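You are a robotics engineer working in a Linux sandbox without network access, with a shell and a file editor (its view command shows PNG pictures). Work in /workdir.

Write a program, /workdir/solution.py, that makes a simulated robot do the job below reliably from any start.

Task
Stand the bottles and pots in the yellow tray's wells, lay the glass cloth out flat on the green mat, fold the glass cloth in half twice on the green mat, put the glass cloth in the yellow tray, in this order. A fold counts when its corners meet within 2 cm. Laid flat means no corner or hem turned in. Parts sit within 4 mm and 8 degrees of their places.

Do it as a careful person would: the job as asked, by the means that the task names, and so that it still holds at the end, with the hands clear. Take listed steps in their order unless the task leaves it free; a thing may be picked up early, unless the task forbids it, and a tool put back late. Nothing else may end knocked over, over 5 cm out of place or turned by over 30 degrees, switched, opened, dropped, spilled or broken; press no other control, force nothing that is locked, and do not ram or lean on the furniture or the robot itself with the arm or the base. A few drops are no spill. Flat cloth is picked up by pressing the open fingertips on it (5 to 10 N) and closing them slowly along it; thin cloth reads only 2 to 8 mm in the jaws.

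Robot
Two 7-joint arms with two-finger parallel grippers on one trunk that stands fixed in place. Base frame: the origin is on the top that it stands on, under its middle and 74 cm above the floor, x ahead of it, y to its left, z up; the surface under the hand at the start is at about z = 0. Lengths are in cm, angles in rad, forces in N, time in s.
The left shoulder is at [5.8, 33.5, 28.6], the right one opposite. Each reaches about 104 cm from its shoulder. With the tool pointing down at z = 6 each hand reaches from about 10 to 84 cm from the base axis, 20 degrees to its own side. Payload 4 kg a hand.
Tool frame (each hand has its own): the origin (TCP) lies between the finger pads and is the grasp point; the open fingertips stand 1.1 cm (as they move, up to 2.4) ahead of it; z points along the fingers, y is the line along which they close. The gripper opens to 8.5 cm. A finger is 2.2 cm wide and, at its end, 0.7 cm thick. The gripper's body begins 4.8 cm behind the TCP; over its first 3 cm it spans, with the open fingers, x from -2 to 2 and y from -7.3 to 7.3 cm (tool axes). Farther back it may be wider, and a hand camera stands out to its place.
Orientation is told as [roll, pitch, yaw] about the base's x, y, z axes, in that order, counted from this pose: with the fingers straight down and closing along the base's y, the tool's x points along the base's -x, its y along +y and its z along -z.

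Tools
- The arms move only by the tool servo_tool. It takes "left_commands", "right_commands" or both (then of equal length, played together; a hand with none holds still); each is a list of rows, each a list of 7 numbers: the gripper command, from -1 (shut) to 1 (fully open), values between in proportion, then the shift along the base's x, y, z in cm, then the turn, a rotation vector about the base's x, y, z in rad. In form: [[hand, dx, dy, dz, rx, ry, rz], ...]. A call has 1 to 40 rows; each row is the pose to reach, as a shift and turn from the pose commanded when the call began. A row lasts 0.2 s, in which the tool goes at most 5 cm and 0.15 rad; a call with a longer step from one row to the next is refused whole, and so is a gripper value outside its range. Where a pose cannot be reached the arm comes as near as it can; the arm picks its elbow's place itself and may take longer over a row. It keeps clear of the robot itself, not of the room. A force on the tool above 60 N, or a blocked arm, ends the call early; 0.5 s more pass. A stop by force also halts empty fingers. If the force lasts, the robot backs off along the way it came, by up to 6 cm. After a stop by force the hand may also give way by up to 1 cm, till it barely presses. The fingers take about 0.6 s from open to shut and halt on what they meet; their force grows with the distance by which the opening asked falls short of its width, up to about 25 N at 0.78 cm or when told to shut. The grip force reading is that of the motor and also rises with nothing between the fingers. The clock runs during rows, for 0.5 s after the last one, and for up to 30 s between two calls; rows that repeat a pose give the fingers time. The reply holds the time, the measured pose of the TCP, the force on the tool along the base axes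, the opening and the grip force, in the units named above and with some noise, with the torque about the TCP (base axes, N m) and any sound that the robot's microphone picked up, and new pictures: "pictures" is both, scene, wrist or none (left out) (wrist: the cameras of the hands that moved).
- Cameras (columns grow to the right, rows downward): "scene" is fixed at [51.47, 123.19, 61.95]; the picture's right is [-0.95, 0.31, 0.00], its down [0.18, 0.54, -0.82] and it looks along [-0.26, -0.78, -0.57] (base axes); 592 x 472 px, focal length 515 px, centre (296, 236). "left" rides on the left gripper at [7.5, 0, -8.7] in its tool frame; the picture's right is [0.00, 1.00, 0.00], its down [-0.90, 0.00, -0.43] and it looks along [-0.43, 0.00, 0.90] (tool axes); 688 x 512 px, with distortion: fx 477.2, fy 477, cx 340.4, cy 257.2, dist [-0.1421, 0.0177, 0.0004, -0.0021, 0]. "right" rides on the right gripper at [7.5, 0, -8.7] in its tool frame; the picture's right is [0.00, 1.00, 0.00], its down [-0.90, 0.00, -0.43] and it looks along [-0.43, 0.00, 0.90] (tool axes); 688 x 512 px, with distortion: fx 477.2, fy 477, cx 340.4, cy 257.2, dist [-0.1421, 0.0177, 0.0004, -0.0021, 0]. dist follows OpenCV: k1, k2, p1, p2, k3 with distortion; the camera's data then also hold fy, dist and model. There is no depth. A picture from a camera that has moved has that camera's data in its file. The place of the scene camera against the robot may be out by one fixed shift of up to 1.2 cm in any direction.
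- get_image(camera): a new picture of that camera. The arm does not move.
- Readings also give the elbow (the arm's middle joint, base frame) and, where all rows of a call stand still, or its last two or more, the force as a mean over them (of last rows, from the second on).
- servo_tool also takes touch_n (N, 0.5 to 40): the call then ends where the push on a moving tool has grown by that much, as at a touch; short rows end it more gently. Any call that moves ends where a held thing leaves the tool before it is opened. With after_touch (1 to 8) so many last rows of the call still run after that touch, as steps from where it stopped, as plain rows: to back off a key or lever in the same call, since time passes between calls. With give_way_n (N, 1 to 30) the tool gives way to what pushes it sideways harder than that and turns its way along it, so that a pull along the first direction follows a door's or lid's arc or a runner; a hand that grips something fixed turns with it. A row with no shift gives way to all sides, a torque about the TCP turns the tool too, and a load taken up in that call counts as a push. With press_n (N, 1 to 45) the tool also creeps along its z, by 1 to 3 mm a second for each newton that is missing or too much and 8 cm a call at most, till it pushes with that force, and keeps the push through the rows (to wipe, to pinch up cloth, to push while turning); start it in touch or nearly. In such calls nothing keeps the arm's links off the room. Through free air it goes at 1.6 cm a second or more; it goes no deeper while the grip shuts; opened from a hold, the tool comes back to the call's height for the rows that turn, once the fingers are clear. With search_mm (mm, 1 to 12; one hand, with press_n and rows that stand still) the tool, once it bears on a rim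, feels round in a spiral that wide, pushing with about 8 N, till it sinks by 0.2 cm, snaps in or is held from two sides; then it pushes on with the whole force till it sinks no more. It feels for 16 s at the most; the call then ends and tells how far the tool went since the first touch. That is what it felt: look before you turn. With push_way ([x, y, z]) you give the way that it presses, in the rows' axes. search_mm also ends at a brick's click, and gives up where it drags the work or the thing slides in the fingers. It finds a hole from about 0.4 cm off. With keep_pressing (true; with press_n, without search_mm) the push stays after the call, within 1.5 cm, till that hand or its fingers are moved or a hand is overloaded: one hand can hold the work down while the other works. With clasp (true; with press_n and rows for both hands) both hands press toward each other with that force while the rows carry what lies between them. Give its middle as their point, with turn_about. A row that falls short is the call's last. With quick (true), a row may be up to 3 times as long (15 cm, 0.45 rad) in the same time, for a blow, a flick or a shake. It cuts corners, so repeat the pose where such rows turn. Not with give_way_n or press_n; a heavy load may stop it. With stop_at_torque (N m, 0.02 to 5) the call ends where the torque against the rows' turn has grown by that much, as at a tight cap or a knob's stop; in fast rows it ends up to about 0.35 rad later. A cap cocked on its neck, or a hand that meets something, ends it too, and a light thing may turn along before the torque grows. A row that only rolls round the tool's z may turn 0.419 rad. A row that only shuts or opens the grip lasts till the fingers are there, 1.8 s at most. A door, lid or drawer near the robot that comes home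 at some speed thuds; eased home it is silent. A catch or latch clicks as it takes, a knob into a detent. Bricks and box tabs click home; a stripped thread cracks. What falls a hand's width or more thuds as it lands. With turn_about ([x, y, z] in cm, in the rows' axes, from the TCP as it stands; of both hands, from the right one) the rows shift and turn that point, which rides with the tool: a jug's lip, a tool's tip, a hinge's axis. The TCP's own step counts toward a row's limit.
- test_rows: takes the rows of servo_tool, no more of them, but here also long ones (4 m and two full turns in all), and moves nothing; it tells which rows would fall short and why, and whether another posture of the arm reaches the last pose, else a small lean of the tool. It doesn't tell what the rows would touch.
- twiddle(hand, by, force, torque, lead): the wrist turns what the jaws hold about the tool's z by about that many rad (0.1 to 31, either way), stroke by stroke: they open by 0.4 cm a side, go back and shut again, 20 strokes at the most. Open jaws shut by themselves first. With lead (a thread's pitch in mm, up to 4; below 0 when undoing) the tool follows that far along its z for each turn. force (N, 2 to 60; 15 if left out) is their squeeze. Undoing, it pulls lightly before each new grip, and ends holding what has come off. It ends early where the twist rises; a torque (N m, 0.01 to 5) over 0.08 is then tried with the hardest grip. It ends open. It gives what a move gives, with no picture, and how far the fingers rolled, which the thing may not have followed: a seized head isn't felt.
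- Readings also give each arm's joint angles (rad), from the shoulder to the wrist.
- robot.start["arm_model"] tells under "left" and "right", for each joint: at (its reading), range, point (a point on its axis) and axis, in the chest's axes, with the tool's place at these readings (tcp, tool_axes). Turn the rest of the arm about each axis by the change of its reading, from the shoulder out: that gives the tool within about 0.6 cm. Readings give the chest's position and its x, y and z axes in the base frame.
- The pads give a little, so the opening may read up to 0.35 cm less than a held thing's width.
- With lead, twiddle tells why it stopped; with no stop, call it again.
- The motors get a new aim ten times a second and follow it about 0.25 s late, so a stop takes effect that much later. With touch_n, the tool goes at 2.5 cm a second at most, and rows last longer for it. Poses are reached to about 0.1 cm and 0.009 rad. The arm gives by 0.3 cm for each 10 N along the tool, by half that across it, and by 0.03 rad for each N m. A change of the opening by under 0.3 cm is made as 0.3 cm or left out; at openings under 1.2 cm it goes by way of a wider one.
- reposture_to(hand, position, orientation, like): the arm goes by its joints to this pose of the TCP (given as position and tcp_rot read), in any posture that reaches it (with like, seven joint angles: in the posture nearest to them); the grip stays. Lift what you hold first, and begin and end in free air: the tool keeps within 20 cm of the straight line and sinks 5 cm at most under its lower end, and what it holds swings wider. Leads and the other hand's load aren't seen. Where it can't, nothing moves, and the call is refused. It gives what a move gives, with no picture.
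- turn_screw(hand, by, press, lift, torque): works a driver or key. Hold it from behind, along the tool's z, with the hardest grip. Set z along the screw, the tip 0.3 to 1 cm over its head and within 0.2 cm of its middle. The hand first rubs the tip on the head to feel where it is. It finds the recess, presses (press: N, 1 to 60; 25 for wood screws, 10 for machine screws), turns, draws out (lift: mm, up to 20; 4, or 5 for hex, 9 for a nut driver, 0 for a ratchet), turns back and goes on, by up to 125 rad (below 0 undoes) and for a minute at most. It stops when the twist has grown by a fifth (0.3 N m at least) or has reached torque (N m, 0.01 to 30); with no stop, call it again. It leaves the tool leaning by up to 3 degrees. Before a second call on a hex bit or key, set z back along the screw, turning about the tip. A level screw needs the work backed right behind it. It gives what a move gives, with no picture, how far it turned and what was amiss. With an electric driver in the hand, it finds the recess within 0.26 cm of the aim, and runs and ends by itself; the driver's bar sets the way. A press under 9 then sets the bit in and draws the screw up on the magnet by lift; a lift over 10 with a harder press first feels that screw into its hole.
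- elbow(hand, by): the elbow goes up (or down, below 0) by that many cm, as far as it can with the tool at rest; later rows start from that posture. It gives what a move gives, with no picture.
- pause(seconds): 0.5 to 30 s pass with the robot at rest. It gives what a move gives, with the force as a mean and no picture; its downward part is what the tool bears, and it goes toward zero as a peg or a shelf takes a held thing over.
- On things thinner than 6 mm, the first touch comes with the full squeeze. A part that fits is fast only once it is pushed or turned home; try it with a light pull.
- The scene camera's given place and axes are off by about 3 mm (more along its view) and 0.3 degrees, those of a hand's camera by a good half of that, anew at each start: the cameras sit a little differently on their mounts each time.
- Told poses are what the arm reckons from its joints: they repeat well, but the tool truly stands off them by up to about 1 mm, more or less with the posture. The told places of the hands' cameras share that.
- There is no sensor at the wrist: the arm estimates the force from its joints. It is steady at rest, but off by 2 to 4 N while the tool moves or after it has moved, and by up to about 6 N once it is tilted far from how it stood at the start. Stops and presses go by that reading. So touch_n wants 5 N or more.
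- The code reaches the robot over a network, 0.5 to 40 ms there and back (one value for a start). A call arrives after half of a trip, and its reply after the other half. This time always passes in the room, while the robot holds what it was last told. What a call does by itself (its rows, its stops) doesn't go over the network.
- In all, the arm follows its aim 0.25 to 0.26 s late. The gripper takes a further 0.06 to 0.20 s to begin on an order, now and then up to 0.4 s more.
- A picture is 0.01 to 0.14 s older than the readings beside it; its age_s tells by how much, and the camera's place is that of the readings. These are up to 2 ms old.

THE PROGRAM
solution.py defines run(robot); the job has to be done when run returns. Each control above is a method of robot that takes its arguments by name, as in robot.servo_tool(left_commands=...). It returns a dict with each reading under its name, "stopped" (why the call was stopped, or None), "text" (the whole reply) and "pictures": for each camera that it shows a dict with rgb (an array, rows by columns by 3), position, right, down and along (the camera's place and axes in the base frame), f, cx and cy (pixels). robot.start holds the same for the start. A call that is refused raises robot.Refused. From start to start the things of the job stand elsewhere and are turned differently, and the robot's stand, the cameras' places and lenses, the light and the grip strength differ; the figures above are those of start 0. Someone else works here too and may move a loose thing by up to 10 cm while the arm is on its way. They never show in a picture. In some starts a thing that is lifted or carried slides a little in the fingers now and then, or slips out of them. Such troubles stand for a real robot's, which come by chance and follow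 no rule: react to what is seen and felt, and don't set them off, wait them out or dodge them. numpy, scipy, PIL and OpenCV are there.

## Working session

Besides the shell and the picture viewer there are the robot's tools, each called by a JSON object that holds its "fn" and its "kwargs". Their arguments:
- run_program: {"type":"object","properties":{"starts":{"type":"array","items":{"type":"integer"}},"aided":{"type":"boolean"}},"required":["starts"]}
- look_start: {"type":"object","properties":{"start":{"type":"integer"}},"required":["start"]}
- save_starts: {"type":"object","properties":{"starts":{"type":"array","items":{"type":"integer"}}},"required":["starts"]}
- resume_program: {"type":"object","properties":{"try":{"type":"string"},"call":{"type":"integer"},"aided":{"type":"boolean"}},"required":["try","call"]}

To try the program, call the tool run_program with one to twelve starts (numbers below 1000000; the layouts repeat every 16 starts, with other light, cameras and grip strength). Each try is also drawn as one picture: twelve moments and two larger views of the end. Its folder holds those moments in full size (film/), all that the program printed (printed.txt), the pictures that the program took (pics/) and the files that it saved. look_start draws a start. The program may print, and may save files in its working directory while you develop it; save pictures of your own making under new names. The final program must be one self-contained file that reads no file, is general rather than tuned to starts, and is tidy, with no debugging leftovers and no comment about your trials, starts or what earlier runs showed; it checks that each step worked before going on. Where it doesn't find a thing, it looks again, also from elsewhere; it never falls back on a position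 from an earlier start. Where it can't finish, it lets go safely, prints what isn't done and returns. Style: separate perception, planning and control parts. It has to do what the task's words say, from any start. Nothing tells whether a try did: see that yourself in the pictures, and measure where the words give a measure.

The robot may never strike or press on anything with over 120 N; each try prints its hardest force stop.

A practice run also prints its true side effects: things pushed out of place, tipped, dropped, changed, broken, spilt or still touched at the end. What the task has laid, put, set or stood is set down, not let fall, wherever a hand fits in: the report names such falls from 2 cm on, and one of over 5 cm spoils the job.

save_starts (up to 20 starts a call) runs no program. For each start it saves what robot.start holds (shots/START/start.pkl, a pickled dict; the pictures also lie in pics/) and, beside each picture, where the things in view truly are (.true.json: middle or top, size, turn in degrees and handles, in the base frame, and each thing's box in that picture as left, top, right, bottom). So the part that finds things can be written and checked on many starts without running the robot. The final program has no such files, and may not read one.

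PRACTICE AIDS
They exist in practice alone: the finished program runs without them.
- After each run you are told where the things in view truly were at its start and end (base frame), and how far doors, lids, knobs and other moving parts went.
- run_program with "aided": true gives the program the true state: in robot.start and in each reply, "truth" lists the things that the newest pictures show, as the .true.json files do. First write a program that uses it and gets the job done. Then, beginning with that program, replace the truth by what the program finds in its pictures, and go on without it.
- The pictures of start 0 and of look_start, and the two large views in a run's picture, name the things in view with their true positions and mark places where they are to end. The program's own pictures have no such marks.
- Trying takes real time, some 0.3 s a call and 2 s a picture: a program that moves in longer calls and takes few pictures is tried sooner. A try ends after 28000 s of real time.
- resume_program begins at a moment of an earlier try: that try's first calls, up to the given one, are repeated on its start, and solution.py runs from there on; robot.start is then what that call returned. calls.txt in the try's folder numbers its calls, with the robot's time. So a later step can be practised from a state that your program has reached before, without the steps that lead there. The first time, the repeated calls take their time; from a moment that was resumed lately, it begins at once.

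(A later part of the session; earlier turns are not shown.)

```bash
cd /workdir; cat src/35_cloth_perception.py src/50_cloth_planning.py
```

```text
Tip = namedtuple('Tip', 'xy inward angle square hems')
Rectangle = namedtuple('Rectangle', 'frame size corners misfit blunt')


class Cloth:
    """The cloth's outline from above, anticlockwise, with its tips. A square tip is a true corner;
    its hems are the two straight edges that leave it, as (direction, length)."""

    STEP = 0.2

    def __init__(self, border, free):
        lengths = np.r_[0, np.cumsum(norm(np.diff(border, axis=0, append=border[:1])))]
        where = np.searchsorted(lengths, np.arange(0, lengths[-1], self.STEP / 4), 'right') - 1
        points, self.sure = gaussian_filter1d(border[where], 3, axis=0, mode='wrap')[::4], free[where[::4]]
        if cross2(points, np.roll(points, -1, 0)).sum() < 0:
            points, self.sure = points[::-1], self.sure[::-1]
        wedges = cross2(points, np.roll(points, -1, 0))
        self.points, self.area = points, wedges.sum() / 2
        self.centre = wedges @ (points + np.roll(points, -1, 0)) / (6 * self.area)
        ahead, behind = (np.roll(points, round(k / self.STEP), 0) - points for k in (-2.5, 2.5))
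        angles = np.arctan2(cross2(ahead, behind), (ahead * behind).sum(1)) % (2 * np.pi)
        self.tips = [self.tip_at(i) for i in np.flatnonzero(angles < 2.45)
                     if angles[i] <= angles[self.stretch(i, -2, 2)].min() and self.sure[self.stretch(i, -2.5, 2.5)].all()]
        self.corners = [tip for tip in self.tips if tip.square]

    def stretch(self, i, start, end):
        step = 1 if end > start else -1
        return (i + np.arange(round(start / self.STEP), round(end / self.STEP) + step, step)) % len(self.points)

    def tip_at(self, i):
        (p, d, bent_ahead), (q, e, bent_behind) = (fit_line(self.points[self.stretch(i, 0.6 * s, 4.5 * s)]) for s in (1, -1))
        apex, angle = lines_meet(p, d, q, e), np.arctan2(cross2(d, e), d @ e) % (2 * np.pi)
        blunt = norm(self.points[self.stretch(i, -1, 1)] - apex).min()
        square = abs(angle - np.pi / 2) < 0.22 and blunt < 0.55 and max(bent_ahead, bent_behind) < 0.22
        hems = []
        for s, along in ((1, d), (-1, e)):
            edge = self.points[self.stretch(i, s, s * CLOTH_SIDE)] - apex
            astray = np.r_[np.abs(cross2(edge, along)) > 0.4 + 0.08 * np.abs(edge @ along), True]
            hems.append((along, 1 + self.STEP * np.argmax(astray)))
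        return Tip(apex if square else self.points[i], unit(d + e), angle, square, hems)

    def as_rectangle(self, bench_edge):
        """The rectangle that fits the outline best: its frame, its sizes, and the outline's distance
        from it at worst and at each corner. A flat cloth's front hem may be cut off at the bench's edge."""
        points = self.points[self.sure]
        centre, size, degrees = cv2.minAreaRect(self.points.astype(np.float32))
        cut_off = min(size) > CLOTH_SIDE - 3 and np.mean(self.points[:, 0] > bench_edge - 0.9) > 0.05

        def misfit(v):
            return np.r_[box_distance(Frame(v[:2], v[2]).to_local(points), v[3:] / 2), cut_off * 3 * (v[3] - v[4])]

        fit = least_squares(misfit, [*centre, np.radians(degrees), *size], loss='soft_l1', f_scale=0.2)
        quarters = round(fit.x[2] / (np.pi / 2))
        frame, size = Frame(fit.x[:2], fit.x[2] - quarters * np.pi / 2), np.roll(fit.x[3:], quarters)
        corners = frame.to_base(size / 2 * [(-1, -1), (1, -1), (1, 1), (-1, 1)])
        blunt = [self.distance(np.minimum(corner, [bench_edge - 0.3, np.inf])) for corner in corners]
        return Rectangle(frame, size, corners, np.abs(fit.fun[:-1]).max(), np.array(blunt))

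    def nearest(self, xy):
        return self.points[np.argmin(norm(self.points - xy))]

    def facing(self, way, least):
        """The clearly seen points at which the outline faces that way."""
        along = np.roll(self.points, -3, 0) - np.roll(self.points, 3, 0)
        return self.points[self.sure & (cross2(way, along) > least * norm(along))]

    def locate(self, edge, within):
        """Where this outline has an edge that was seen before, or None."""
        found = [tip.xy for tip in self.tips if edge.is_tip and norm(tip.xy - edge.xy) < within and tip.inward @ edge.inward > 0.7] \
            or [xy for xy in self.facing(-edge.inward, 0.3) if norm(xy - edge.xy) < within]
        return min(found, key=lambda xy: norm(xy - edge.xy), default=None)

    def lies_like(self, earlier):
        """Whether the clearly seen part of this outline keeps to an earlier one."""
        return self.sure.sum() > 20 and np.median([abs(earlier.distance(xy)) for xy in self.points[self.sure][::3]]) < 0.8

    def distance(self, xy):
        """Below zero inside the outline."""
        return -cv2.pointPolygonTest(self.points.astype(np.float32), (float(xy[0]), float(xy[1])), True)


def cloth_patch(colour, seen, grid):
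    """The largest pale patch, with the blue stripe that crosses it."""
    redder, bluer, brighter = np.moveaxis(colour, -1, 0)
    pale = seen & (redder > 0.16) & (redder < 0.5) & (woodiness(colour) < 0.45) & (brighter > -0.7)
    core = largest_patch(cv2.morphologyEx(pale.astype(np.uint8), cv2.MORPH_OPEN, grid.disc(0.6)))
    if not core.any():
        return core
    light = np.median(brighter[core > 0])
    stripe = seen & (bluer > 0.22) & (redder <= 0.2) & (brighter > light - 0.45)
    broad = cv2.morphologyEx(pale.astype(np.uint8), cv2.MORPH_OPEN, grid.disc(0.4))
    stripe &= cv2.morphologyEx(broad, cv2.MORPH_CLOSE, grid.disc(0.8)) > 0
    body = largest_patch(cv2.morphologyEx(broad | stripe, cv2.MORPH_CLOSE, grid.disc(0.3)))
    fringe = (cv2.dilate(body.astype(np.uint8), grid.disc(0.6)) > 0) & pale & (brighter > light - 0.35)
    return largest_patch(cv2.morphologyEx((body | fringe).astype(np.uint8), cv2.MORPH_OPEN, grid.disc(0.1))) > 0


def find_cloth(view, cloth_ground, centre, reach=45.0):
    """The cloth as the picture shows it on the part of the bench where it can lie, or None."""
    grid = Grid.around(centre, reach, 0.1)
    colour, seen = view.top_map(grid, MAT_TOP + 0.1)
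    seen &= cloth_ground(grid.xy)
    patch = cloth_patch(colour, seen, grid)
    if patch.sum() * grid.step ** 2 < min(60, 0.1 * reach ** 2):
        return None
    return Cloth(*border_of(patch, seen, grid))

# ======================================================================================
# Planning: the cloth
# ======================================================================================

RELEASE_OPENING = 2.4
OVER_EDGE = True
SMOOTHING = 2.0   # how far the open fingers stroke outward over a pinched edge
IRONING = 8.0     # how far the fingers open when they stroke over a corner
LEANS = (0.0, -0.25, 0.25, -0.45, 0.45, -0.6, 0.6)

# A place on the cloth's outline, and the direction into the cloth there.
Edge = namedtuple('Edge', 'xy inward is_tip')
# A pinch: the middle of the open jaws, the direction along which they close, their opening, and how
# far the hand goes that way meanwhile. The edge is the one that the pinch is measured from, if any.
Grip = namedtuple('Grip', 'xy closing opening slide edge')
# The way of a frame that rides with the held cloth, as rows of x, y, z and turn. The frame heads to
# the side on which the cloth lies when it is let go.
Course = namedtuple('Course', 'source steps')
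# One hand's part in a move: its pinch, how it holds for it, and the poses that follow.
Part = namedtuple('Part', 'grip hold poses')


def edge_grips(edge, opening=4.4, margin=1.1, slews=(0.0, 0.35, -0.35, 0.75, -0.75)):
    """Pinches that gather the edge against an inner finger that stays where it is, the best first.
    The outer finger starts that margin inside the edge."""
    closings = [direction(heading(edge.inward) + slew) for slew in slews]
    return [Grip(edge.xy + margin * edge.inward + opening / 2 * closing, closing, opening, opening / 2, edge) for closing in closings]


def root_of(grip):
    return grip.xy + grip.slide * grip.closing


def pose_over(spot, axes, opening, floor):
    """The tool's pose with its fingertips at the spot, or so much higher that they clear the floor."""
    overhang = FINGER_HALF_WIDTH * abs(axes[2, 0]) + (opening / 2 + FINGER_END) * abs(axes[2, 1])
    return at(spot, max(spot[2], floor + overhang)) - fingertip_reach(opening) * axes[:, 2], axes


def pinching_pose(room, grip, hold):
    return pose_over(at(grip.xy), hand_axes(hold.yaw, hold.lean), grip.opening, room.surface(grip.xy))


def can_press(room, hand, grip, hold, spare=0.2):
    pose = pinching_pose(room, grip, hold)
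    approach = between(at_safe_height(backed(pose, 8)), backed(pose, 8), 6.0) + [backed(pose, 4), pose]
    return room.arms[hand].posture(raised(pose, -0.7)) is not None and room.can_follow(hand, approach) \
        and min(room.hand_clearance(backed(pose, by), grip.opening) for by in (0, 8)) > spare


def pinch_holds(room, hand, grips):
    """The workable pinches, each with its cost and the most upright hold for it."""
    for rank, grip in enumerate(grips):
        for yaw in heading(grip.closing) + np.array([1, -1]) * np.pi / 2:
            if abs(wrist_twist(room.arms[hand], grip.xy, yaw)) < 2.85:
                lean = next((lean for lean in LEANS if can_press(room, hand, grip, Hold(yaw, lean))), None)
                if lean is not None:
                    yield 2 * abs(lean) + 0.3 * rank, grip, Hold(yaw, lean)


def make_course(source, keys):
    keys = np.array(keys, float)
    legs = [np.linspace(a, b, 2 + int(max(norm(b[:3] - a[:3]) / 4, abs(b[3] - a[3]) / 0.2)))[1:] for a, b in zip(keys, keys[1:])]
    return Course(source, np.vstack([keys[:1]] + legs))


def fingertip_track(course, grip):
    """Where the shut fingertips go (x, y, z) for the pinched cloth to follow a course."""
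    held = course.source.to_local(root_of(grip))
    return np.array([at(Frame(step[:2], course.source.yaw + step[3]).to_base(held), step[2]) for step in course.steps])


def suited_tilt(arm, spot):
    """The tilt of the fingers, as a level vector, with which an arm best reaches a spot."""
    reach = spot[:2] - arm.base
    return unit(reach) * np.clip((np.hypot(norm(reach), spot[2] + 4) - 42) / 55, -0.6, 0.6)


def final_tilts(room, hand, grip, hold, course):
    """The tilts that a hand may end with, and their costs. An edge is let go with both fingertips on
    the bench; a crease best from fingers that point at the cloth, so that it lies down flat."""
    end, turned = fingertip_track(course, grip)[-1], course.steps[-1, 3]
    if grip.edge is None:
        body = direction(course.source.yaw + turned)
        tilts = [(0.5 - parting + 0.5 * abs(aside), parting * body + aside * left_of(body))
                 for parting in (0.5, 0.25, 0.0) for aside in (0.0, 0.3, -0.3)]
        return sorted(tilts, key=lambda tilt: tilt[0])
    closing = direction(heading(grip.closing) + turned)
    smoothed = grip._replace(xy=end[:2] - (grip.slide + SMOOTHING * (end[2] < 1)) * closing)
    lean = next((lean for lean in LEANS if can_press(room, hand, smoothed, Hold(hold.yaw + turned, lean), -0.2)), None)
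    return [] if lean is None else [(abs(lean), -lean * direction(hold.yaw + turned))]


def carrying_poses(arm, grip, hold, course, final_tilt):
    """Poses along a course. The hand turns with the cloth, and tilts the way that suits its reach."""
    gone = np.r_[0, np.cumsum(norm(np.diff(course.steps[:, :3], axis=0)))]
    poses = []
    for spot, turned, way in zip(fingertip_track(course, grip), course.steps[:, 3], gone):
        tilt = -hold.lean * direction(hold.yaw + turned)
        tilt += (suited_tilt(arm, spot) - tilt) * min(1.0, way / 15)
        tilt += (final_tilt - tilt) * max(0.0, 1 - (gone[-1] - way) / 13)
        axes = turn(at(-left_of(tilt)), norm(tilt)) @ hand_axes(hold.yaw + turned)
        poses.append(pose_over(spot, axes, 0.0 if grip.edge else RELEASE_OPENING, course.steps[-1, 2]))
    return poses[1:]


def hand_ways(room, hand, grips, course):
    """A hand's first few workable parts along a course, each with its cost and its postures."""
    arm, found = room.arms[hand], []
    for cost, grip, hold in pinch_holds(room, hand, grips):
        start = arm.posture(pinching_pose(room, grip, hold))
        for extra, tilt in final_tilts(room, hand, grip, hold, course) if start is not None else ():
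            poses = carrying_poses(arm, grip, hold, course, tilt)
            postures = room.postures_along(hand, poses + [backed(poses[-1], 5)], start)
            if postures and all(room.hand_clearance(pose, RELEASE_OPENING) > 0.2 for pose in poses[::-2]):
                found.append((cost + extra, Part(grip, hold, poses), [start] + postures))
                break
        if len(found) == 4:
            break
    return found


def plan_parts(room, grips, course):
    """The cheapest parts for the hands that keep the arms apart: {hand: part} or None."""
    ways = []
    for hand in grips:
        ways.append(hand_ways(room, hand, grips[hand], course))
        if not ways[-1]:
            return None
    for choice in sorted(product(*ways), key=lambda choice: sum(way[0] for way in choice)):
        if len(choice) == 1 or all(room.arms_apart(dict(zip(grips, postures)), 4.0) > 0.5
                                   for postures in list(zip(*(way[2] for way in choice)))[::2]):
            return {hand: way[1] for hand, way in zip(grips, choice)}
    return None


# A way to take the cloth up: the possible pinches for one hand or two, a frame that heads from
# there into the cloth, and the length that will hang from the fingers.
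Pickup = namedtuple('Pickup', 'name grips source drop')


def trailed_descent(room, goal, drop):
    """The hanging hem touches down gently and trails, so that it cannot tuck under. As with all
    descents, each step is the way still to go and the height."""
    return [(drop + 9, drop + 3), (drop + 8, drop + 1.5), (drop, drop - 1.5), (drop - 4, drop - 4.5), (3, 3.5)]


def descent_over_bench_edge(room, goal, drop):
    """The cloth is let down in front of the bench and drawn in over its edge, which strokes it flat."""
    edge, low = room.bench_edge - goal.origin[0], max(5.5, drop - 12)
    return [(edge + 4, drop + 4), (edge + 4, low), (edge - 2, low - 0.5), (4, 4)]


def descent_over_mat_edge(room, goal, drop):
    """The hem trails on the bench, till the mat's edge catches a corner that has run ahead."""
    return [(drop + 14, drop + 4), (drop + 13, drop + 1), (drop + 6, drop - 0.5), (drop, drop - 1.5), (drop - 4, drop - 4.5), (3, 3)]


def descent_over_rim(room, goal, drop):
    """The hem touches down before the tray, and is drawn in over its rim."""
    return [(drop + 5, drop + 5.5), (drop + 4, drop + 1.5), (drop, drop - 1), (drop - 4, drop - 4), (3, 4)]


def lay_course(room, pickup, goal, descent):
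    """Lifts the cloth till it hangs free, and draws it down so that the pickup's frame ends at the goal."""
    source, drop = pickup.source, pickup.drop
    swing, ahead, steps = wrap(goal.yaw - source.yaw), direction(goal.yaw), descent(room, goal, drop)
    peeled, hung, high = source.origin + 0.3 * drop * unit(room.cloth.centre - source.origin), goal.origin + steps[0][0] * ahead, steps[0][1]
    lift = [(*peeled, 0.7 * drop, 0.1 * swing), (*(0.7 * peeled + 0.3 * hung), high, 0.3 * swing)]
    if pickup.name == 'crease':
        lift, landing = [(*source.origin, high, 0)], [(0, MAT_TOP + 0.6)]
    elif pickup.name == 'packet':
        landing = [(0, TRAY_FLOOR + 0.7)]
    else:
        landing = [(0, 2.4), (SMOOTHING - 0.5, MAT_TOP + 0.4)]
    return make_course(source, [(*source.origin, 0, 0), (*source.origin, 3, 0)] + lift
                       + [(*(goal.origin + way * ahead), z, swing) for way, z in steps + landing])


def plan_lay(room, pickup, goals, descent):
    """The easiest way to lay the cloth at one of the goals: ({hand: part}, goal) or None."""
    options = []
    for hands, (rank, goal) in product((HANDS, HANDS[::-1]), enumerate(goals)):
        course = lay_course(room, pickup, goal, descent)
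        tracks = {hand: fingertip_track(course, grips[0]) for hand, grips in zip(hands, pickup.grips)}
        reach = np.array([norm(track[:, :2] - room.arms[hand].base) for hand, track in tracks.items()])
        crossed = len(tracks) == 2 and (tracks['left'] - tracks['right'])[:, 1].min() < -8
        if reach.max() < 83 and np.all(reach > 12 + 0.3 * course.steps[:, 2]) and not crossed:
            options.append((abs(course.steps[-1, 3]) + np.abs(reach - 45).max() / 15 + 0.3 * rank, hands, course, goal))
    for _, hands, course, goal in sorted(options, key=lambda option: option[0])[:6]:
        parts = plan_parts(room, dict(zip(hands, pickup.grips)), course)
        if parts:
            return parts, goal
    return None


# --- Spreading -------------------------------------------------------------------------

def flat_places(room):
    """Places for the middle of the cloth's back hem on the mat, clear of the left arm's column."""
    base, play = room.arms['left'].base, (MAT_SIDE - CLOTH_SIDE) / 2 - 0.5
    x = np.clip(room.mat.origin[0] + MAT_SIDE / 2 - CLOTH_SIDE - 0.5, base[0] + 5.5, base[0] + 8.5)
    y = np.clip((base[1] + room.mat.origin[1]) / 2 + 1, room.mat.origin[1] - play, room.mat.origin[1] + play)
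    return [Frame(np.array([x + ahead, y + aside]), 0.0) for ahead, aside in ((0, 0), (0, -1.5), (0, 1.5), (1.5, 0), (1.5, -2), (1.5, 2))]


def work_places(room, length, width):
    """Where a cloth of that size can be drawn out on the free bench, within reach of both hands."""
    x, y = room.bench_edge - 17, room.mat.origin[1]
    places = [Frame(np.array([x, y + aside]), np.pi / 2) for aside in (-46, -38)] \
        + [Frame(np.array([x, y + aside + length]), -np.pi / 2) for aside in (-40, -32)]
    if length < CLOTH_SIDE + 4:
        y += max(width, CLOTH_SIDE) / 2 - 47
        places = [Frame(np.array([max(x + 12 - length, 12), y]), 0.0), Frame(np.array([x + 15, y]), np.pi)] + places
    return places


def tip_edge(tip):
    return Edge(tip.xy, tip.inward, True)


def hem_pickups(cloth):
    """Two places on one straight hem that begins at a corner, the widest pair first."""
    found = []
    for tip in cloth.corners:
        for along, length in tip.hems:
            inward = left_of(along) * np.sign(left_of(along) @ tip.inward)
            far = [other for other in cloth.tips if abs(norm(other.xy - tip.xy) - CLOTH_SIDE + 0.5) < 2.0
                   and unit(other.xy - tip.xy) @ along > 0.97 and abs(other.angle - np.pi / 2) < 0.45]
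            if far and length > 8:
                second, worth = tip_edge(far[0]), CLOTH_SIDE + 3 * far[0].square + 0.05 * length
            elif length > 13:
                worth = min(length, CLOTH_SIDE) - 2
                second = Edge(cloth.nearest(tip.xy + worth * along), unit(inward - 0.6 * along), False)
            else:
                continue
            along = unit(second.xy - tip.xy)
            source = Frame(tip.xy + CLOTH_SIDE / 2 * along, heading(left_of(along) * np.sign(left_of(along) @ inward)))
            drop = np.hypot(CLOTH_SIDE, CLOTH_SIDE - min(worth, CLOTH_SIDE)) - 2.5
            grips = edge_grips(tip_edge(tip)), edge_grips(second)
            found.append((worth, Pickup('hem' if worth > 22 else 'part of a hem', grips, source, drop)))
    return [pickup for _, pickup in sorted(found, key=lambda item: -item[0])]


def far_pickups(cloth):
    """The two ends of a cloth that is drawn out long, one of them taken a little to the side so
    that the corners which hang between them do not come to cover each other."""
    found = []
    for near, far in product(cloth.tips, repeat=2):
        if norm(far.xy - near.xy) > 0.85 * CLOTH_SIDE:
            for along, length in far.hems:
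                inward = left_of(along) * np.sign(left_of(along) @ far.inward)
                second = Edge(cloth.nearest(far.xy + np.clip(length - 1.5, 3, 7) * along), inward, False)
                across = left_of(unit(second.xy - near.xy))
                source = Frame((near.xy + second.xy) / 2, heading(across * np.sign(across @ inward)))
                worth = norm(far.xy - near.xy) + 3 * near.square + min(length, 9)
                found.append((worth, Pickup('ends', (edge_grips(tip_edge(near)), edge_grips(second)), source, 0.85 * CLOTH_SIDE)))
    return [pickup for _, pickup in sorted(found, key=lambda item: -item[0])]


def tip_pickups(cloth):
    """Single tips, the likeliest corners first."""
    tips = sorted(cloth.tips, key=lambda tip: abs(tip.angle - 1.5) - 2 * tip.square - 0.1 * norm(tip.xy - cloth.centre))
    return [Pickup('tip', (edge_grips(tip_edge(tip)),), Frame(tip.xy, heading(tip.inward)), np.sqrt(2) * CLOTH_SIDE - 4)
            for tip in tips]


def plan_spreading(room, pickups):
    """A lay from the first pickup that allows one; a whole hem goes on the mat if it can."""
    options = [(pickup, flat_places(room), descent_over_bench_edge if OVER_EDGE else trailed_descent) for pickup in pickups if pickup.name == pickups[0].name == 'hem']
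    options += [(pickup, work_places(room, pickup.drop, norm(pickup.grips[0][0].xy - pickup.grips[-1][0].xy)), trailed_descent)
                for pickup in pickups]
    return next(filter(None, (plan_lay(room, *option) for option in options)), None)


def plan_ironing(room, cloth, corner):
    """A stroke from inside out over a bunched corner, with the inner finger holding the cloth down."""
    inward = unit(cloth.centre - corner)
    edge = Edge(cloth.nearest(corner), inward, False)
    grips = [Grip(corner + 6.0 * inward, direction(heading(inward) + slew), 1.3, 0.0, edge) for slew in (0.0, 0.3, -0.3)]
    options = [(*option, hand) for hand in HANDS for option in pinch_holds(room, hand, grips)]
    for _, grip, hold, hand in sorted(options, key=lambda option: option[0]):
        if can_press(room, hand, grip._replace(xy=grip.xy - (IRONING - grip.opening) / 2 * grip.closing, opening=IRONING), hold):
            return {hand: Part(grip, hold, [])}
    return None


# --- Folding and stowing -----------------------------------------------------------------

def crease_pickup(middle, across, opening, offsets):
    """Pinches on the line that halves the cloth. Lifted there, its halves hang side by side."""
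    grips = [[Grip(middle + offset * left_of(across), across, opening, 0.0, None)] for offset in offsets]
    return Pickup('crease', grips, Frame(middle, heading(across)), (CLOTH_SIDE - opening) / 2)


def plan_first_fold(room, shape):
    """Both hands lift the line across the cloth's middle, and draw it in from the bench's front."""
    pickup = crease_pickup(shape.frame.origin, shape.frame.axes[0], 4.0, np.array([-1, 1]) * (CLOTH_SIDE / 2 - 2.2))
    x, y = room.mat.origin[0] + MAT_SIDE / 2 - pickup.drop - 1.8, flat_places(room)[0].origin[1]
    goals = [Frame(np.array([x, y + aside]), 0.0) for aside in (0, 2, 4) if y + aside < room.mat.origin[1] + 4.5]
    return plan_lay(room, pickup, goals, descent_over_bench_edge)


def plan_second_fold(room, shape, crease):
    """One hand lifts the strip's middle in a ridge that is tall enough to take in both layers, and
    draws it onto the mat from the right."""
    along = shape.frame.axes[np.argmax(shape.size)]
    across = -along * np.sign(along[1])
    pickup = crease_pickup(shape.frame.origin, across, 5.8, [-0.7 * np.sign(left_of(across) @ crease)])
    x, y = room.mat.origin + [MAT_SIDE / 2 - 10, pickup.drop + 5 - MAT_SIDE / 2]
    return plan_lay(room, pickup, [Frame(np.array([x, y + way]), -np.pi / 2) for way in (0, 3)], descent_over_mat_edge)


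def plan_stow(room, shape, crease):
    """One finger holds the folded cloth down while the other, from outside, turns its last crease up
    against it. Held so by its faces, the cloth is drawn down in the tray's recess."""
    inward = min([*shape.frame.axes, *-shape.frame.axes], key=lambda side: side @ crease)
    half = np.abs(shape.frame.axes @ inward) @ shape.size / 2
    grip, = edge_grips(Edge(shape.frame.origin - half * inward, inward, False), 5.8, -0.8, [0.0])
    depth = (root_of(grip) - shape.frame.origin) @ inward
    pickup = Pickup('packet', ([grip],), Frame(root_of(grip), heading(inward)), half - depth)
    yaws = room.tray.yaw + np.array([-1, 1, 0]) * np.pi / 2
    goals = [Frame(room.tray.to_base(RECESS_AT) + (depth + 0.4) * direction(yaw), yaw) for yaw in yaws]
    return plan_lay(room, pickup, goals, descent_over_rim)
```

```bash
cd /workdir; cat src/60_control.py src/80_job_cloth.py src/90_run.py
```

```text
# ======================================================================================
# Control
# ======================================================================================

ROW_TIME = 0.2


def grip_command(opening):
    return float(np.clip(2 * opening / OPEN - 1, -1, 1))


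class Rig:
    """The robot: moves in absolute poses, and pictures with the robot's own parts masked."""

    def __init__(self, robot):
        self.robot, self.state = robot, robot.start
        self.arms = {hand: Arm(robot.start, hand) for hand in HANDS}
        self.room = Room(self.arms)
        self.aim = {hand: self.pose(hand) for hand in HANDS}
        self.asked = {hand: 0.0 if self.opening(hand) < 1 else self.opening(hand) for hand in HANDS}
        self.mount_error = {hand: np.zeros(6) for hand in HANDS}
        self.mat_colour = dict.fromkeys(HANDS, USUAL_MAT_COLOUR)

    def pose(self, hand):
        axes = Rotation.from_euler('xyz', self.state[hand + '_tcp_rot']).as_matrix() @ FINGERS_DOWN
        return np.array(self.state[hand + '_position'], float), axes

    def joints(self, hand):
        return np.array(self.state[hand + '_joint angles'], float)

    def opening(self, hand):
        return float(self.state[hand + '_opening'])

    def look(self, hand, target=None):
        """A picture in which the robot is masked, but for the parts that lie beyond the target."""
        view = View(self.robot.get_image(camera=hand)['pictures'][hand], self.mount_error[hand])
        view.hide(placed(finger_balls(self.opening(hand)) + [0, 0, 0, 0.2], self.pose(hand)))
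        for name, arm in self.arms.items():
            view.hide(arm.column_balls(), np.inf if target is None else norm(target - view.eye))
            view.hide(arm.link_balls(self.joints(name)) if name == hand else arm.balls(self.joints(name), self.opening(name)))
        green = view.green_colour()
        if green is not None:
            self.mat_colour[hand] = green
        view.balance(self.mat_colour[hand])
        return view

    def send(self, rows, **options):
        """One call: rows is {hand: [(pose, opening), ...]}. Tells whether it ran to its end."""
        commands = {hand + '_commands': [[grip_command(opening), *map(float, pose[0] - self.aim[hand][0]),
                                          *map(float, turn_between(self.aim[hand][1], pose[1]))]
                                         for pose, opening in steps] for hand, steps in rows.items()}
        try:
            self.state = self.robot.servo_tool(**commands, **options)
        except self.robot.Refused as why:
            raise Trouble(f'a move was refused ({why})')
        arrived = not self.state['stopped']
        for hand, steps in rows.items():
            goal, self.asked[hand] = steps[-1]
            position, axes = self.pose(hand)
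            miss = norm(position - goal[0])
            if 'press_n' not in options and (miss > 0.8 or norm(turn_between(axes, goal[1])) > 0.06):
                arrived = False
            self.aim[hand] = goal if arrived and miss < 0.15 else (position, axes)
        return arrived

    def play(self, rows, **options):
        """Any number of rows, in as many calls as they need."""
        while len(next(iter(rows.values()))):
            count = min(40, *[sum(np.cumprod([norm(turn_between(self.aim[hand][1], pose[1])) < 2.6 for pose, _ in steps]))
                              for hand, steps in rows.items()])
            if not self.send({hand: steps[:count] for hand, steps in rows.items()}, **options):
                return False
            rows = {hand: steps[count:] for hand, steps in rows.items()}
        return True

    def try_move(self, paths, speed=20.0, opening=None, **options):
        """Moves each hand through its poses, all hands in step. Tells whether they arrived."""
        rows, now = {hand: [] for hand in paths}, dict(self.aim)
        for goals in zip(*paths.values()):
            legs = {hand: (now[hand], goal) for hand, goal in zip(paths, goals)}
            count = max(len(between(*leg, speed * ROW_TIME, 0.13)) for leg in legs.values())
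            for hand, (start, goal) in legs.items():
                spin = turn_between(start[1], goal[1])
                rows[hand] += [((start[0] + s * (goal[0] - start[0]), Rotation.from_rotvec(s * spin).as_matrix() @ start[1]),
                                self.asked[hand] if opening is None else opening) for s in np.arange(1, count + 1) / count]
                now[hand] = goal
        return self.play(rows, **options)

    def move(self, paths, speed=20.0, opening=None, **options):
        if not self.try_move(paths, speed, opening, **options):
            raise Trouble(f'a hand did not get there ({self.state["stopped"] or "out of reach"})')

    def shift(self, hands, by, speed=20.0, opening=None):
        self.move({hand: [(self.aim[hand][0] + by, self.aim[hand][1])] for hand in hands}, speed, opening)

    def fingers(self, hands, openings, **options):
        """Takes the fingers through the openings, one to a row, with the hands at rest."""
        return self.send({hand: [(self.aim[hand], opening) for opening in openings] for hand in hands}, **options)

    def rise(self, hand, opening=None):
        if self.aim[hand][0][2] < SAFE_HEIGHT - 1:
            self.try_move({hand: [at_safe_height(self.aim[hand])]}, opening=opening)

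    def roll(self, hand, by):
        position, axes = self.aim[hand]
        steps = np.linspace(0, by, 2 + int(abs(by) / 0.38))[1:]
        self.play({hand: [((position, axes @ turn(UP, step)), self.asked[hand]) for step in steps]})

    def swing_is_clear(self, hand, start, end):
        other = HANDS[hand == HANDS[0]]
        return self.room.swing_is_clear(hand, start, end, self.arms[other].balls(self.joints(other), self.opening(other)))

    def way_is_clear(self, hand, pose):
        joints = self.arms[hand].posture(at_safe_height(pose))
        return joints is not None and self.swing_is_clear(hand, self.joints(hand), joints)

    def reposture(self, hand, joints):
        """One leg of a swing; by plain rows where the robot finds no way of its own."""
        arm, now = self.arms[hand], self.joints(hand)
        position, axes = arm.forward(joints)[0]
        angles = Rotation.from_matrix(axes @ FINGERS_DOWN).as_euler('xyz')
        try:
            self.state = self.robot.reposture_to(hand=hand, position=position.tolist(), orientation=angles.tolist(), like=joints.tolist())
            self.aim[hand] = self.pose(hand)
        except self.robot.Refused:
            if self.swing_is_clear(hand, now, joints):
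                self.try_move({hand: [arm.forward(step)[0] for step in np.linspace(now, joints, 9)[1:]]})
        if norm(self.aim[hand][0] - position) > 1:
            raise Trouble(f'the {hand} arm found no way')

    def swing(self, hand, joints):
        """Goes straight to a posture, in legs that keep the tool near a straight line."""
        arm, now = self.arms[hand], self.joints(hand)
        rolled = np.r_[now[:6], joints[6]]
        if abs(joints[6] - now[6]) > 1 and self.swing_is_clear(hand, now, rolled) and self.swing_is_clear(hand, rolled, joints):
            self.roll(hand, (joints[6] - now[6]) * np.sign(arm.pivots[6] @ arm.tool[1][:, 2]))
        for step in np.linspace(self.joints(hand), joints, 2 + int(np.abs(joints - now)[:6].max() / 1.2))[1:]:
            self.reposture(hand, step)

    def travel(self, hand, pose, opening=OPEN):
        """Takes a hand up, over by its joints, and down to the pose. With no opening it keeps its grip."""
        high = at_safe_height(pose)
        joints = self.arms[hand].posture(high)
        if joints is None:
            raise Trouble(f'the {hand} arm cannot reach {np.round(pose[0])}')
        self.rise(hand)
        if not self.swing_is_clear(hand, self.joints(hand), joints):
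            for end in (self.joints(hand), joints):
                self.swing(hand, np.r_[0.6 * end[0], 0.25, 0, 1.4, 0, 1.2, end[6]])
        self.swing(hand, joints)
        if pose[0][2] < high[0][2] or (opening is not None and abs(self.opening(hand) - opening) > 0.3):
            self.move({hand: [pose]}, opening=opening)


# ======================================================================================
# The job: the cloth
# ======================================================================================

FOLDED_SIZES = ((CLOTH_SIDE, CLOTH_SIDE), (CLOTH_SIDE / 2, CLOTH_SIDE), (CLOTH_SIDE / 2, CLOTH_SIDE / 2))


def shifted(pose, by):
    return pose[0] + at(by), pose[1]


class Folder:
    """Spreads, folds and stows the cloth."""

    def __init__(self, scout):
        self.scout, self.rig, self.room = scout, scout.rig, scout.room
        self.expected = None
        self.folds = 0        # how many folds the cloth should have by now
        self.creases = {}     # number of a fold: the side to which its crease was laid
        self.best_area, self.stale = 0.0, 0
        self.ironed = []      # the corners that were stroked since the cloth was last laid

    def look_at_cloth(self):
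        """The cloth's outline from a view centred on it."""
        room, guess = self.room, self.expected
        self.scout.park('right')
        if guess is None:
            guess = room.cloth.centre if room.cloth else room.mat.to_base((5, -35))
        for spot in [guess] + self.scout.search_spots(guess):
            for _ in range(3):
                view = self.scout.overview(np.minimum(spot - [6, 0], [room.bench_edge - 22, np.inf]), 58, 0.28)
                cloth = find_cloth(view, room.cloth_ground, spot)
                if cloth is None:
                    break
                room.cloth, self.expected = cloth, None
                if (cloth.sure | (cloth.points[:, 0] > room.bench_edge - 1.2)).mean() > 0.98 or norm(cloth.centre - spot) < 3:
                    return cloth
                spot = cloth.centre
        raise Trouble('the cloth is not to be seen')

    def look_closely(self, hand, grip):
        """How far the hand's own camera shows the pinch's place from where it was planned."""
        cloth = find_cloth(self.rig.look(hand), self.room.cloth_ground, grip.xy, 12.0)
        if cloth is not None and grip.edge is None and cloth.lies_like(self.room.cloth):
            return np.zeros(2)
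        xy = cloth and grip.edge and cloth.locate(grip.edge, 2.2)
        if xy is None:
            raise Trouble('the cloth is no longer where it lay')
        return xy - grip.edge.xy

    def reach_for(self, parts):
        """Brings the open fingertips to just over the cloth; gives each hand's shift from its plan."""
        rig = self.rig
        if 'left' not in parts:
            self.scout.park('left')
        down = {hand: pinching_pose(self.room, part.grip, part.hold) for hand, part in parts.items()}
        for hand in sorted(parts):
            rig.travel(hand, at_safe_height(backed(down[hand], 8)), None)
        rig.move({hand: [backed(pose, 8)] for hand, pose in down.items()}, opening=max(part.grip.opening for part in parts.values()))
        shifts = {hand: self.look_closely(hand, part.grip) for hand, part in parts.items()}
        rig.move({hand: [raised(shifted(pose, shifts[hand]), 3.5)] for hand, pose in down.items()})
        rig.try_move({hand: [raised(shifted(pose, shifts[hand]), 0.5)] for hand, pose in down.items()}, speed=5, touch_n=8)
        return shifts

    def stroke(self, steps, closings, force):
        """Presses the fingertips down and takes them through steps of (opening, shift along the closing)."""
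        rig = self.rig
        rig.send({hand: [(backed(shifted(rig.aim[hand], way * closing), min(0, fingertip_reach(opening) - fingertip_reach(steps[0][0]))), opening)
                         for opening, way in steps] for hand, closing in closings.items()}, press_n=force, push_way=[0, 0, -1])

    def pinch(self, parts):
        """Closes the pressed fingertips slowly along the cloth, so that a ridge rises between them.
        Tells whether each hand has it."""
        grip = next(iter(parts.values())).grip
        shares = np.r_[0, 0, np.linspace(0, 1, 1 + int(grip.opening / 0.45)), 1, 1, 1]
        self.stroke([((1 - s) * grip.opening, s * grip.slide) for s in shares], {hand: part.grip.closing for hand, part in parts.items()}, 8)
        return min(map(self.rig.opening, parts)) > 0.08

    def unpinch(self, parts):
        """Opens the pressed fingertips, which draws the ridge flat again, and strokes an edge outward."""
        grip = next(iter(parts.values())).grip
        closings = {hand: self.rig.aim[hand][1][:2, 1] * np.sign(left_of(direction(part.hold.yaw)) @ part.grip.closing)
                    for hand, part in parts.items()}
        steps = [(s * grip.opening, -s * grip.slide) for s in np.r_[0, 0, np.linspace(0, 1, 1 + int(grip.opening / 0.65))]]
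        self.stroke(steps + [(grip.opening, -grip.slide - s * SMOOTHING * (grip.slide > 0 and self.folds == 0)) for s in (0.25, 0.5, 0.75, 1, 1)], closings, 5)

    def iron(self, parts):
        """Strokes one fingertip out over a corner while the other holds the cloth."""
        self.reach_for(parts)
        (hand, part), = parts.items()
        openings = np.linspace(part.grip.opening, IRONING, 11)[[0, 0, *range(11), 10, 10]]
        self.stroke([(opening, (part.grip.opening - opening) / 2) for opening in openings], {hand: part.grip.closing}, 6)
        self.let_go([hand])

    def follow(self, paths, speed):
        """Moves the hands along their paths, and on to the end if the cloth slips from one of them."""
        rig = self.rig
        for _ in range(3):
            if rig.try_move(paths, speed):
                return
            done = np.argmin(sum(norm(np.array([pose[0] for pose in poses]) - rig.aim[hand][0]) for hand, poses in paths.items()))
            paths = {hand: poses[min(done + 1, len(poses) - 1):] for hand, poses in paths.items()}
        raise Trouble('the hands were held up with the cloth')

    def let_go(self, hands):
        rig = self.rig
        if any(rig.asked[hand] < RELEASE_OPENING for hand in hands):
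            rig.fingers(hands, [1.2, RELEASE_OPENING, RELEASE_OPENING])
        rig.try_move({hand: [backed(rig.aim[hand], 5)] for hand in hands}, speed=8)

    def perform(self, plan, speed):
        """Pinches the cloth, takes it along the planned way and lets it go."""
        if plan is None:
            raise Trouble('the hands find no way with the cloth')
        parts, goal = plan
        shifts = self.reach_for(parts)
        try:
            if not self.pinch(parts):
                self.unpinch(parts)
                raise Trouble('the cloth is not in the fingers')
            pressed = {hand: self.rig.aim[hand] for hand in parts}
            self.rig.try_move({hand: [raised(pose, 2)] for hand, pose in pressed.items()}, speed=5)
            if min(map(self.rig.opening, parts)) < 0.08 or self.rig.state['stopped']:
                self.rig.try_move({hand: [raised(pose, 0.4)] for hand, pose in pressed.items()}, speed=5, touch_n=8)
                self.unpinch(parts)
                raise Trouble('the cloth slid out of the fingers')
            self.expected = goal.to_base((CLOTH_SIDE / 3, 0))
            self.follow({hand: [shifted(pose, shifts[hand]) for pose in part.poses] for hand, part in parts.items()}, speed)
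            if all(part.grip.edge for part in parts.values()):
                self.unpinch(parts)
        finally:
            self.let_go(list(parts))

    def spread(self, cloth):
        self.stale = 0 if cloth.area > min(self.best_area + 20, 0.92 * CLOTH_SIDE ** 2) else self.stale + 1
        self.ironed = []
        self.best_area = max(self.best_area, cloth.area)
        pickups = hem_pickups(cloth)[:8] + far_pickups(cloth)[:3] + tip_pickups(cloth)
        if self.stale > 2:
            self.best_area, self.stale, pickups = 0.0, 0, tip_pickups(cloth)
        elif self.stale > 1:
            pickups = pickups[1:] + pickups[:1]
        self.perform(plan_spreading(self.room, pickups), 14)

    def fold(self, plan):
        self.folds += 1
        if plan is not None:
            self.creases[self.folds] = -direction(plan[1].yaw)
        self.perform(plan, 9)

    def folds_seen(self, shape):
        """How many good folds a shape shows, of those that were made: 0 for the flat cloth, or None."""
        for folds in range(self.folds + 1):
            excess = np.sort(shape.size) - FOLDED_SIZES[folds]
            if excess.min() > -0.7 and excess.max() < 1.3 and shape.misfit < 1.3 + 1.2 * (folds == 0) and shape.blunt.max() < 1.6 + 2.0 * (folds == 0):
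                return folds
        return None

    def lies_on_mat(self, shape):
        mat = self.room.mat
        unavoidable = max(0.0, mat.to_local(flat_places(self.room)[0].origin)[0] + CLOTH_SIDE - MAT_SIDE / 2)
        return box_distance(mat.to_local(shape.corners), MAT_SIDE / 2).max() < unavoidable + 2.0

    def advance(self):
        """Looks at the cloth and does the next thing that it needs. Tells whether it lies in the tray."""
        room, cloth = self.room, self.look_at_cloth()
        shape = cloth.as_rectangle(room.bench_edge)
        folds = self.folds_seen(shape)
        self.folds = folds or 0
        if folds == 2:
            self.scout.find_the_tray()
            room.cloth = cloth
            if box_distance(room.tray.to_local(shape.corners) - RECESS_AT, RECESS_SIDE / 2).max() < 0.3:
                return True
            self.perform(plan_stow(room, shape, self.creases[2]), 9)
        elif folds == 1:
            self.fold(plan_second_fold(room, shape, self.creases[1]))
        elif folds == 0 and self.lies_on_mat(shape):
            bunched = [corner for corner, blunt in zip(shape.corners, shape.blunt)
                       if blunt > 0.75 and sum(norm(corner - done) < 5 for done in self.ironed) < 1 + (blunt > 1.1)]
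            parts = next(filter(None, (plan_ironing(room, cloth, corner) for corner in bunched)), None)
            if parts:
                self.ironed.append(next(iter(parts.values())).grip.edge.xy)
                self.iron(parts)
            elif shape.blunt.max() < 1.2 and shape.misfit < 1.2:
                self.fold(plan_first_fold(room, shape))
            else:
                self.spread(cloth)
        else:
            self.spread(cloth)
        return False


# ======================================================================================
# The job as a whole
# ======================================================================================

def persist(step, recover, tries):
    """Repeats a step till it tells that it is done."""
    for _ in range(tries):
        try:
            if step():
                return True
        except Trouble as trouble:
            print(f'{trouble}; looking again')
            try:
                recover()
            except Trouble as trouble:
                print(trouble)
    return False


def run(robot):
    scout = Scout(Rig(robot))
    packer, folder = Packer(scout), Folder(scout)
    stages = [('finding the mat and the tray', scout.look_round, 4),
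              ('standing the bottles and pots in their wells', packer.advance, 24),
              ('spreading, folding and stowing the cloth', folder.advance, 40)]
    for done, (_, step, tries) in enumerate(stages):
        if not persist(step, packer.recover, tries):
            print('not done:', '; '.join(stage[0] for stage in stages[done:]))
            return
    print('done')
```

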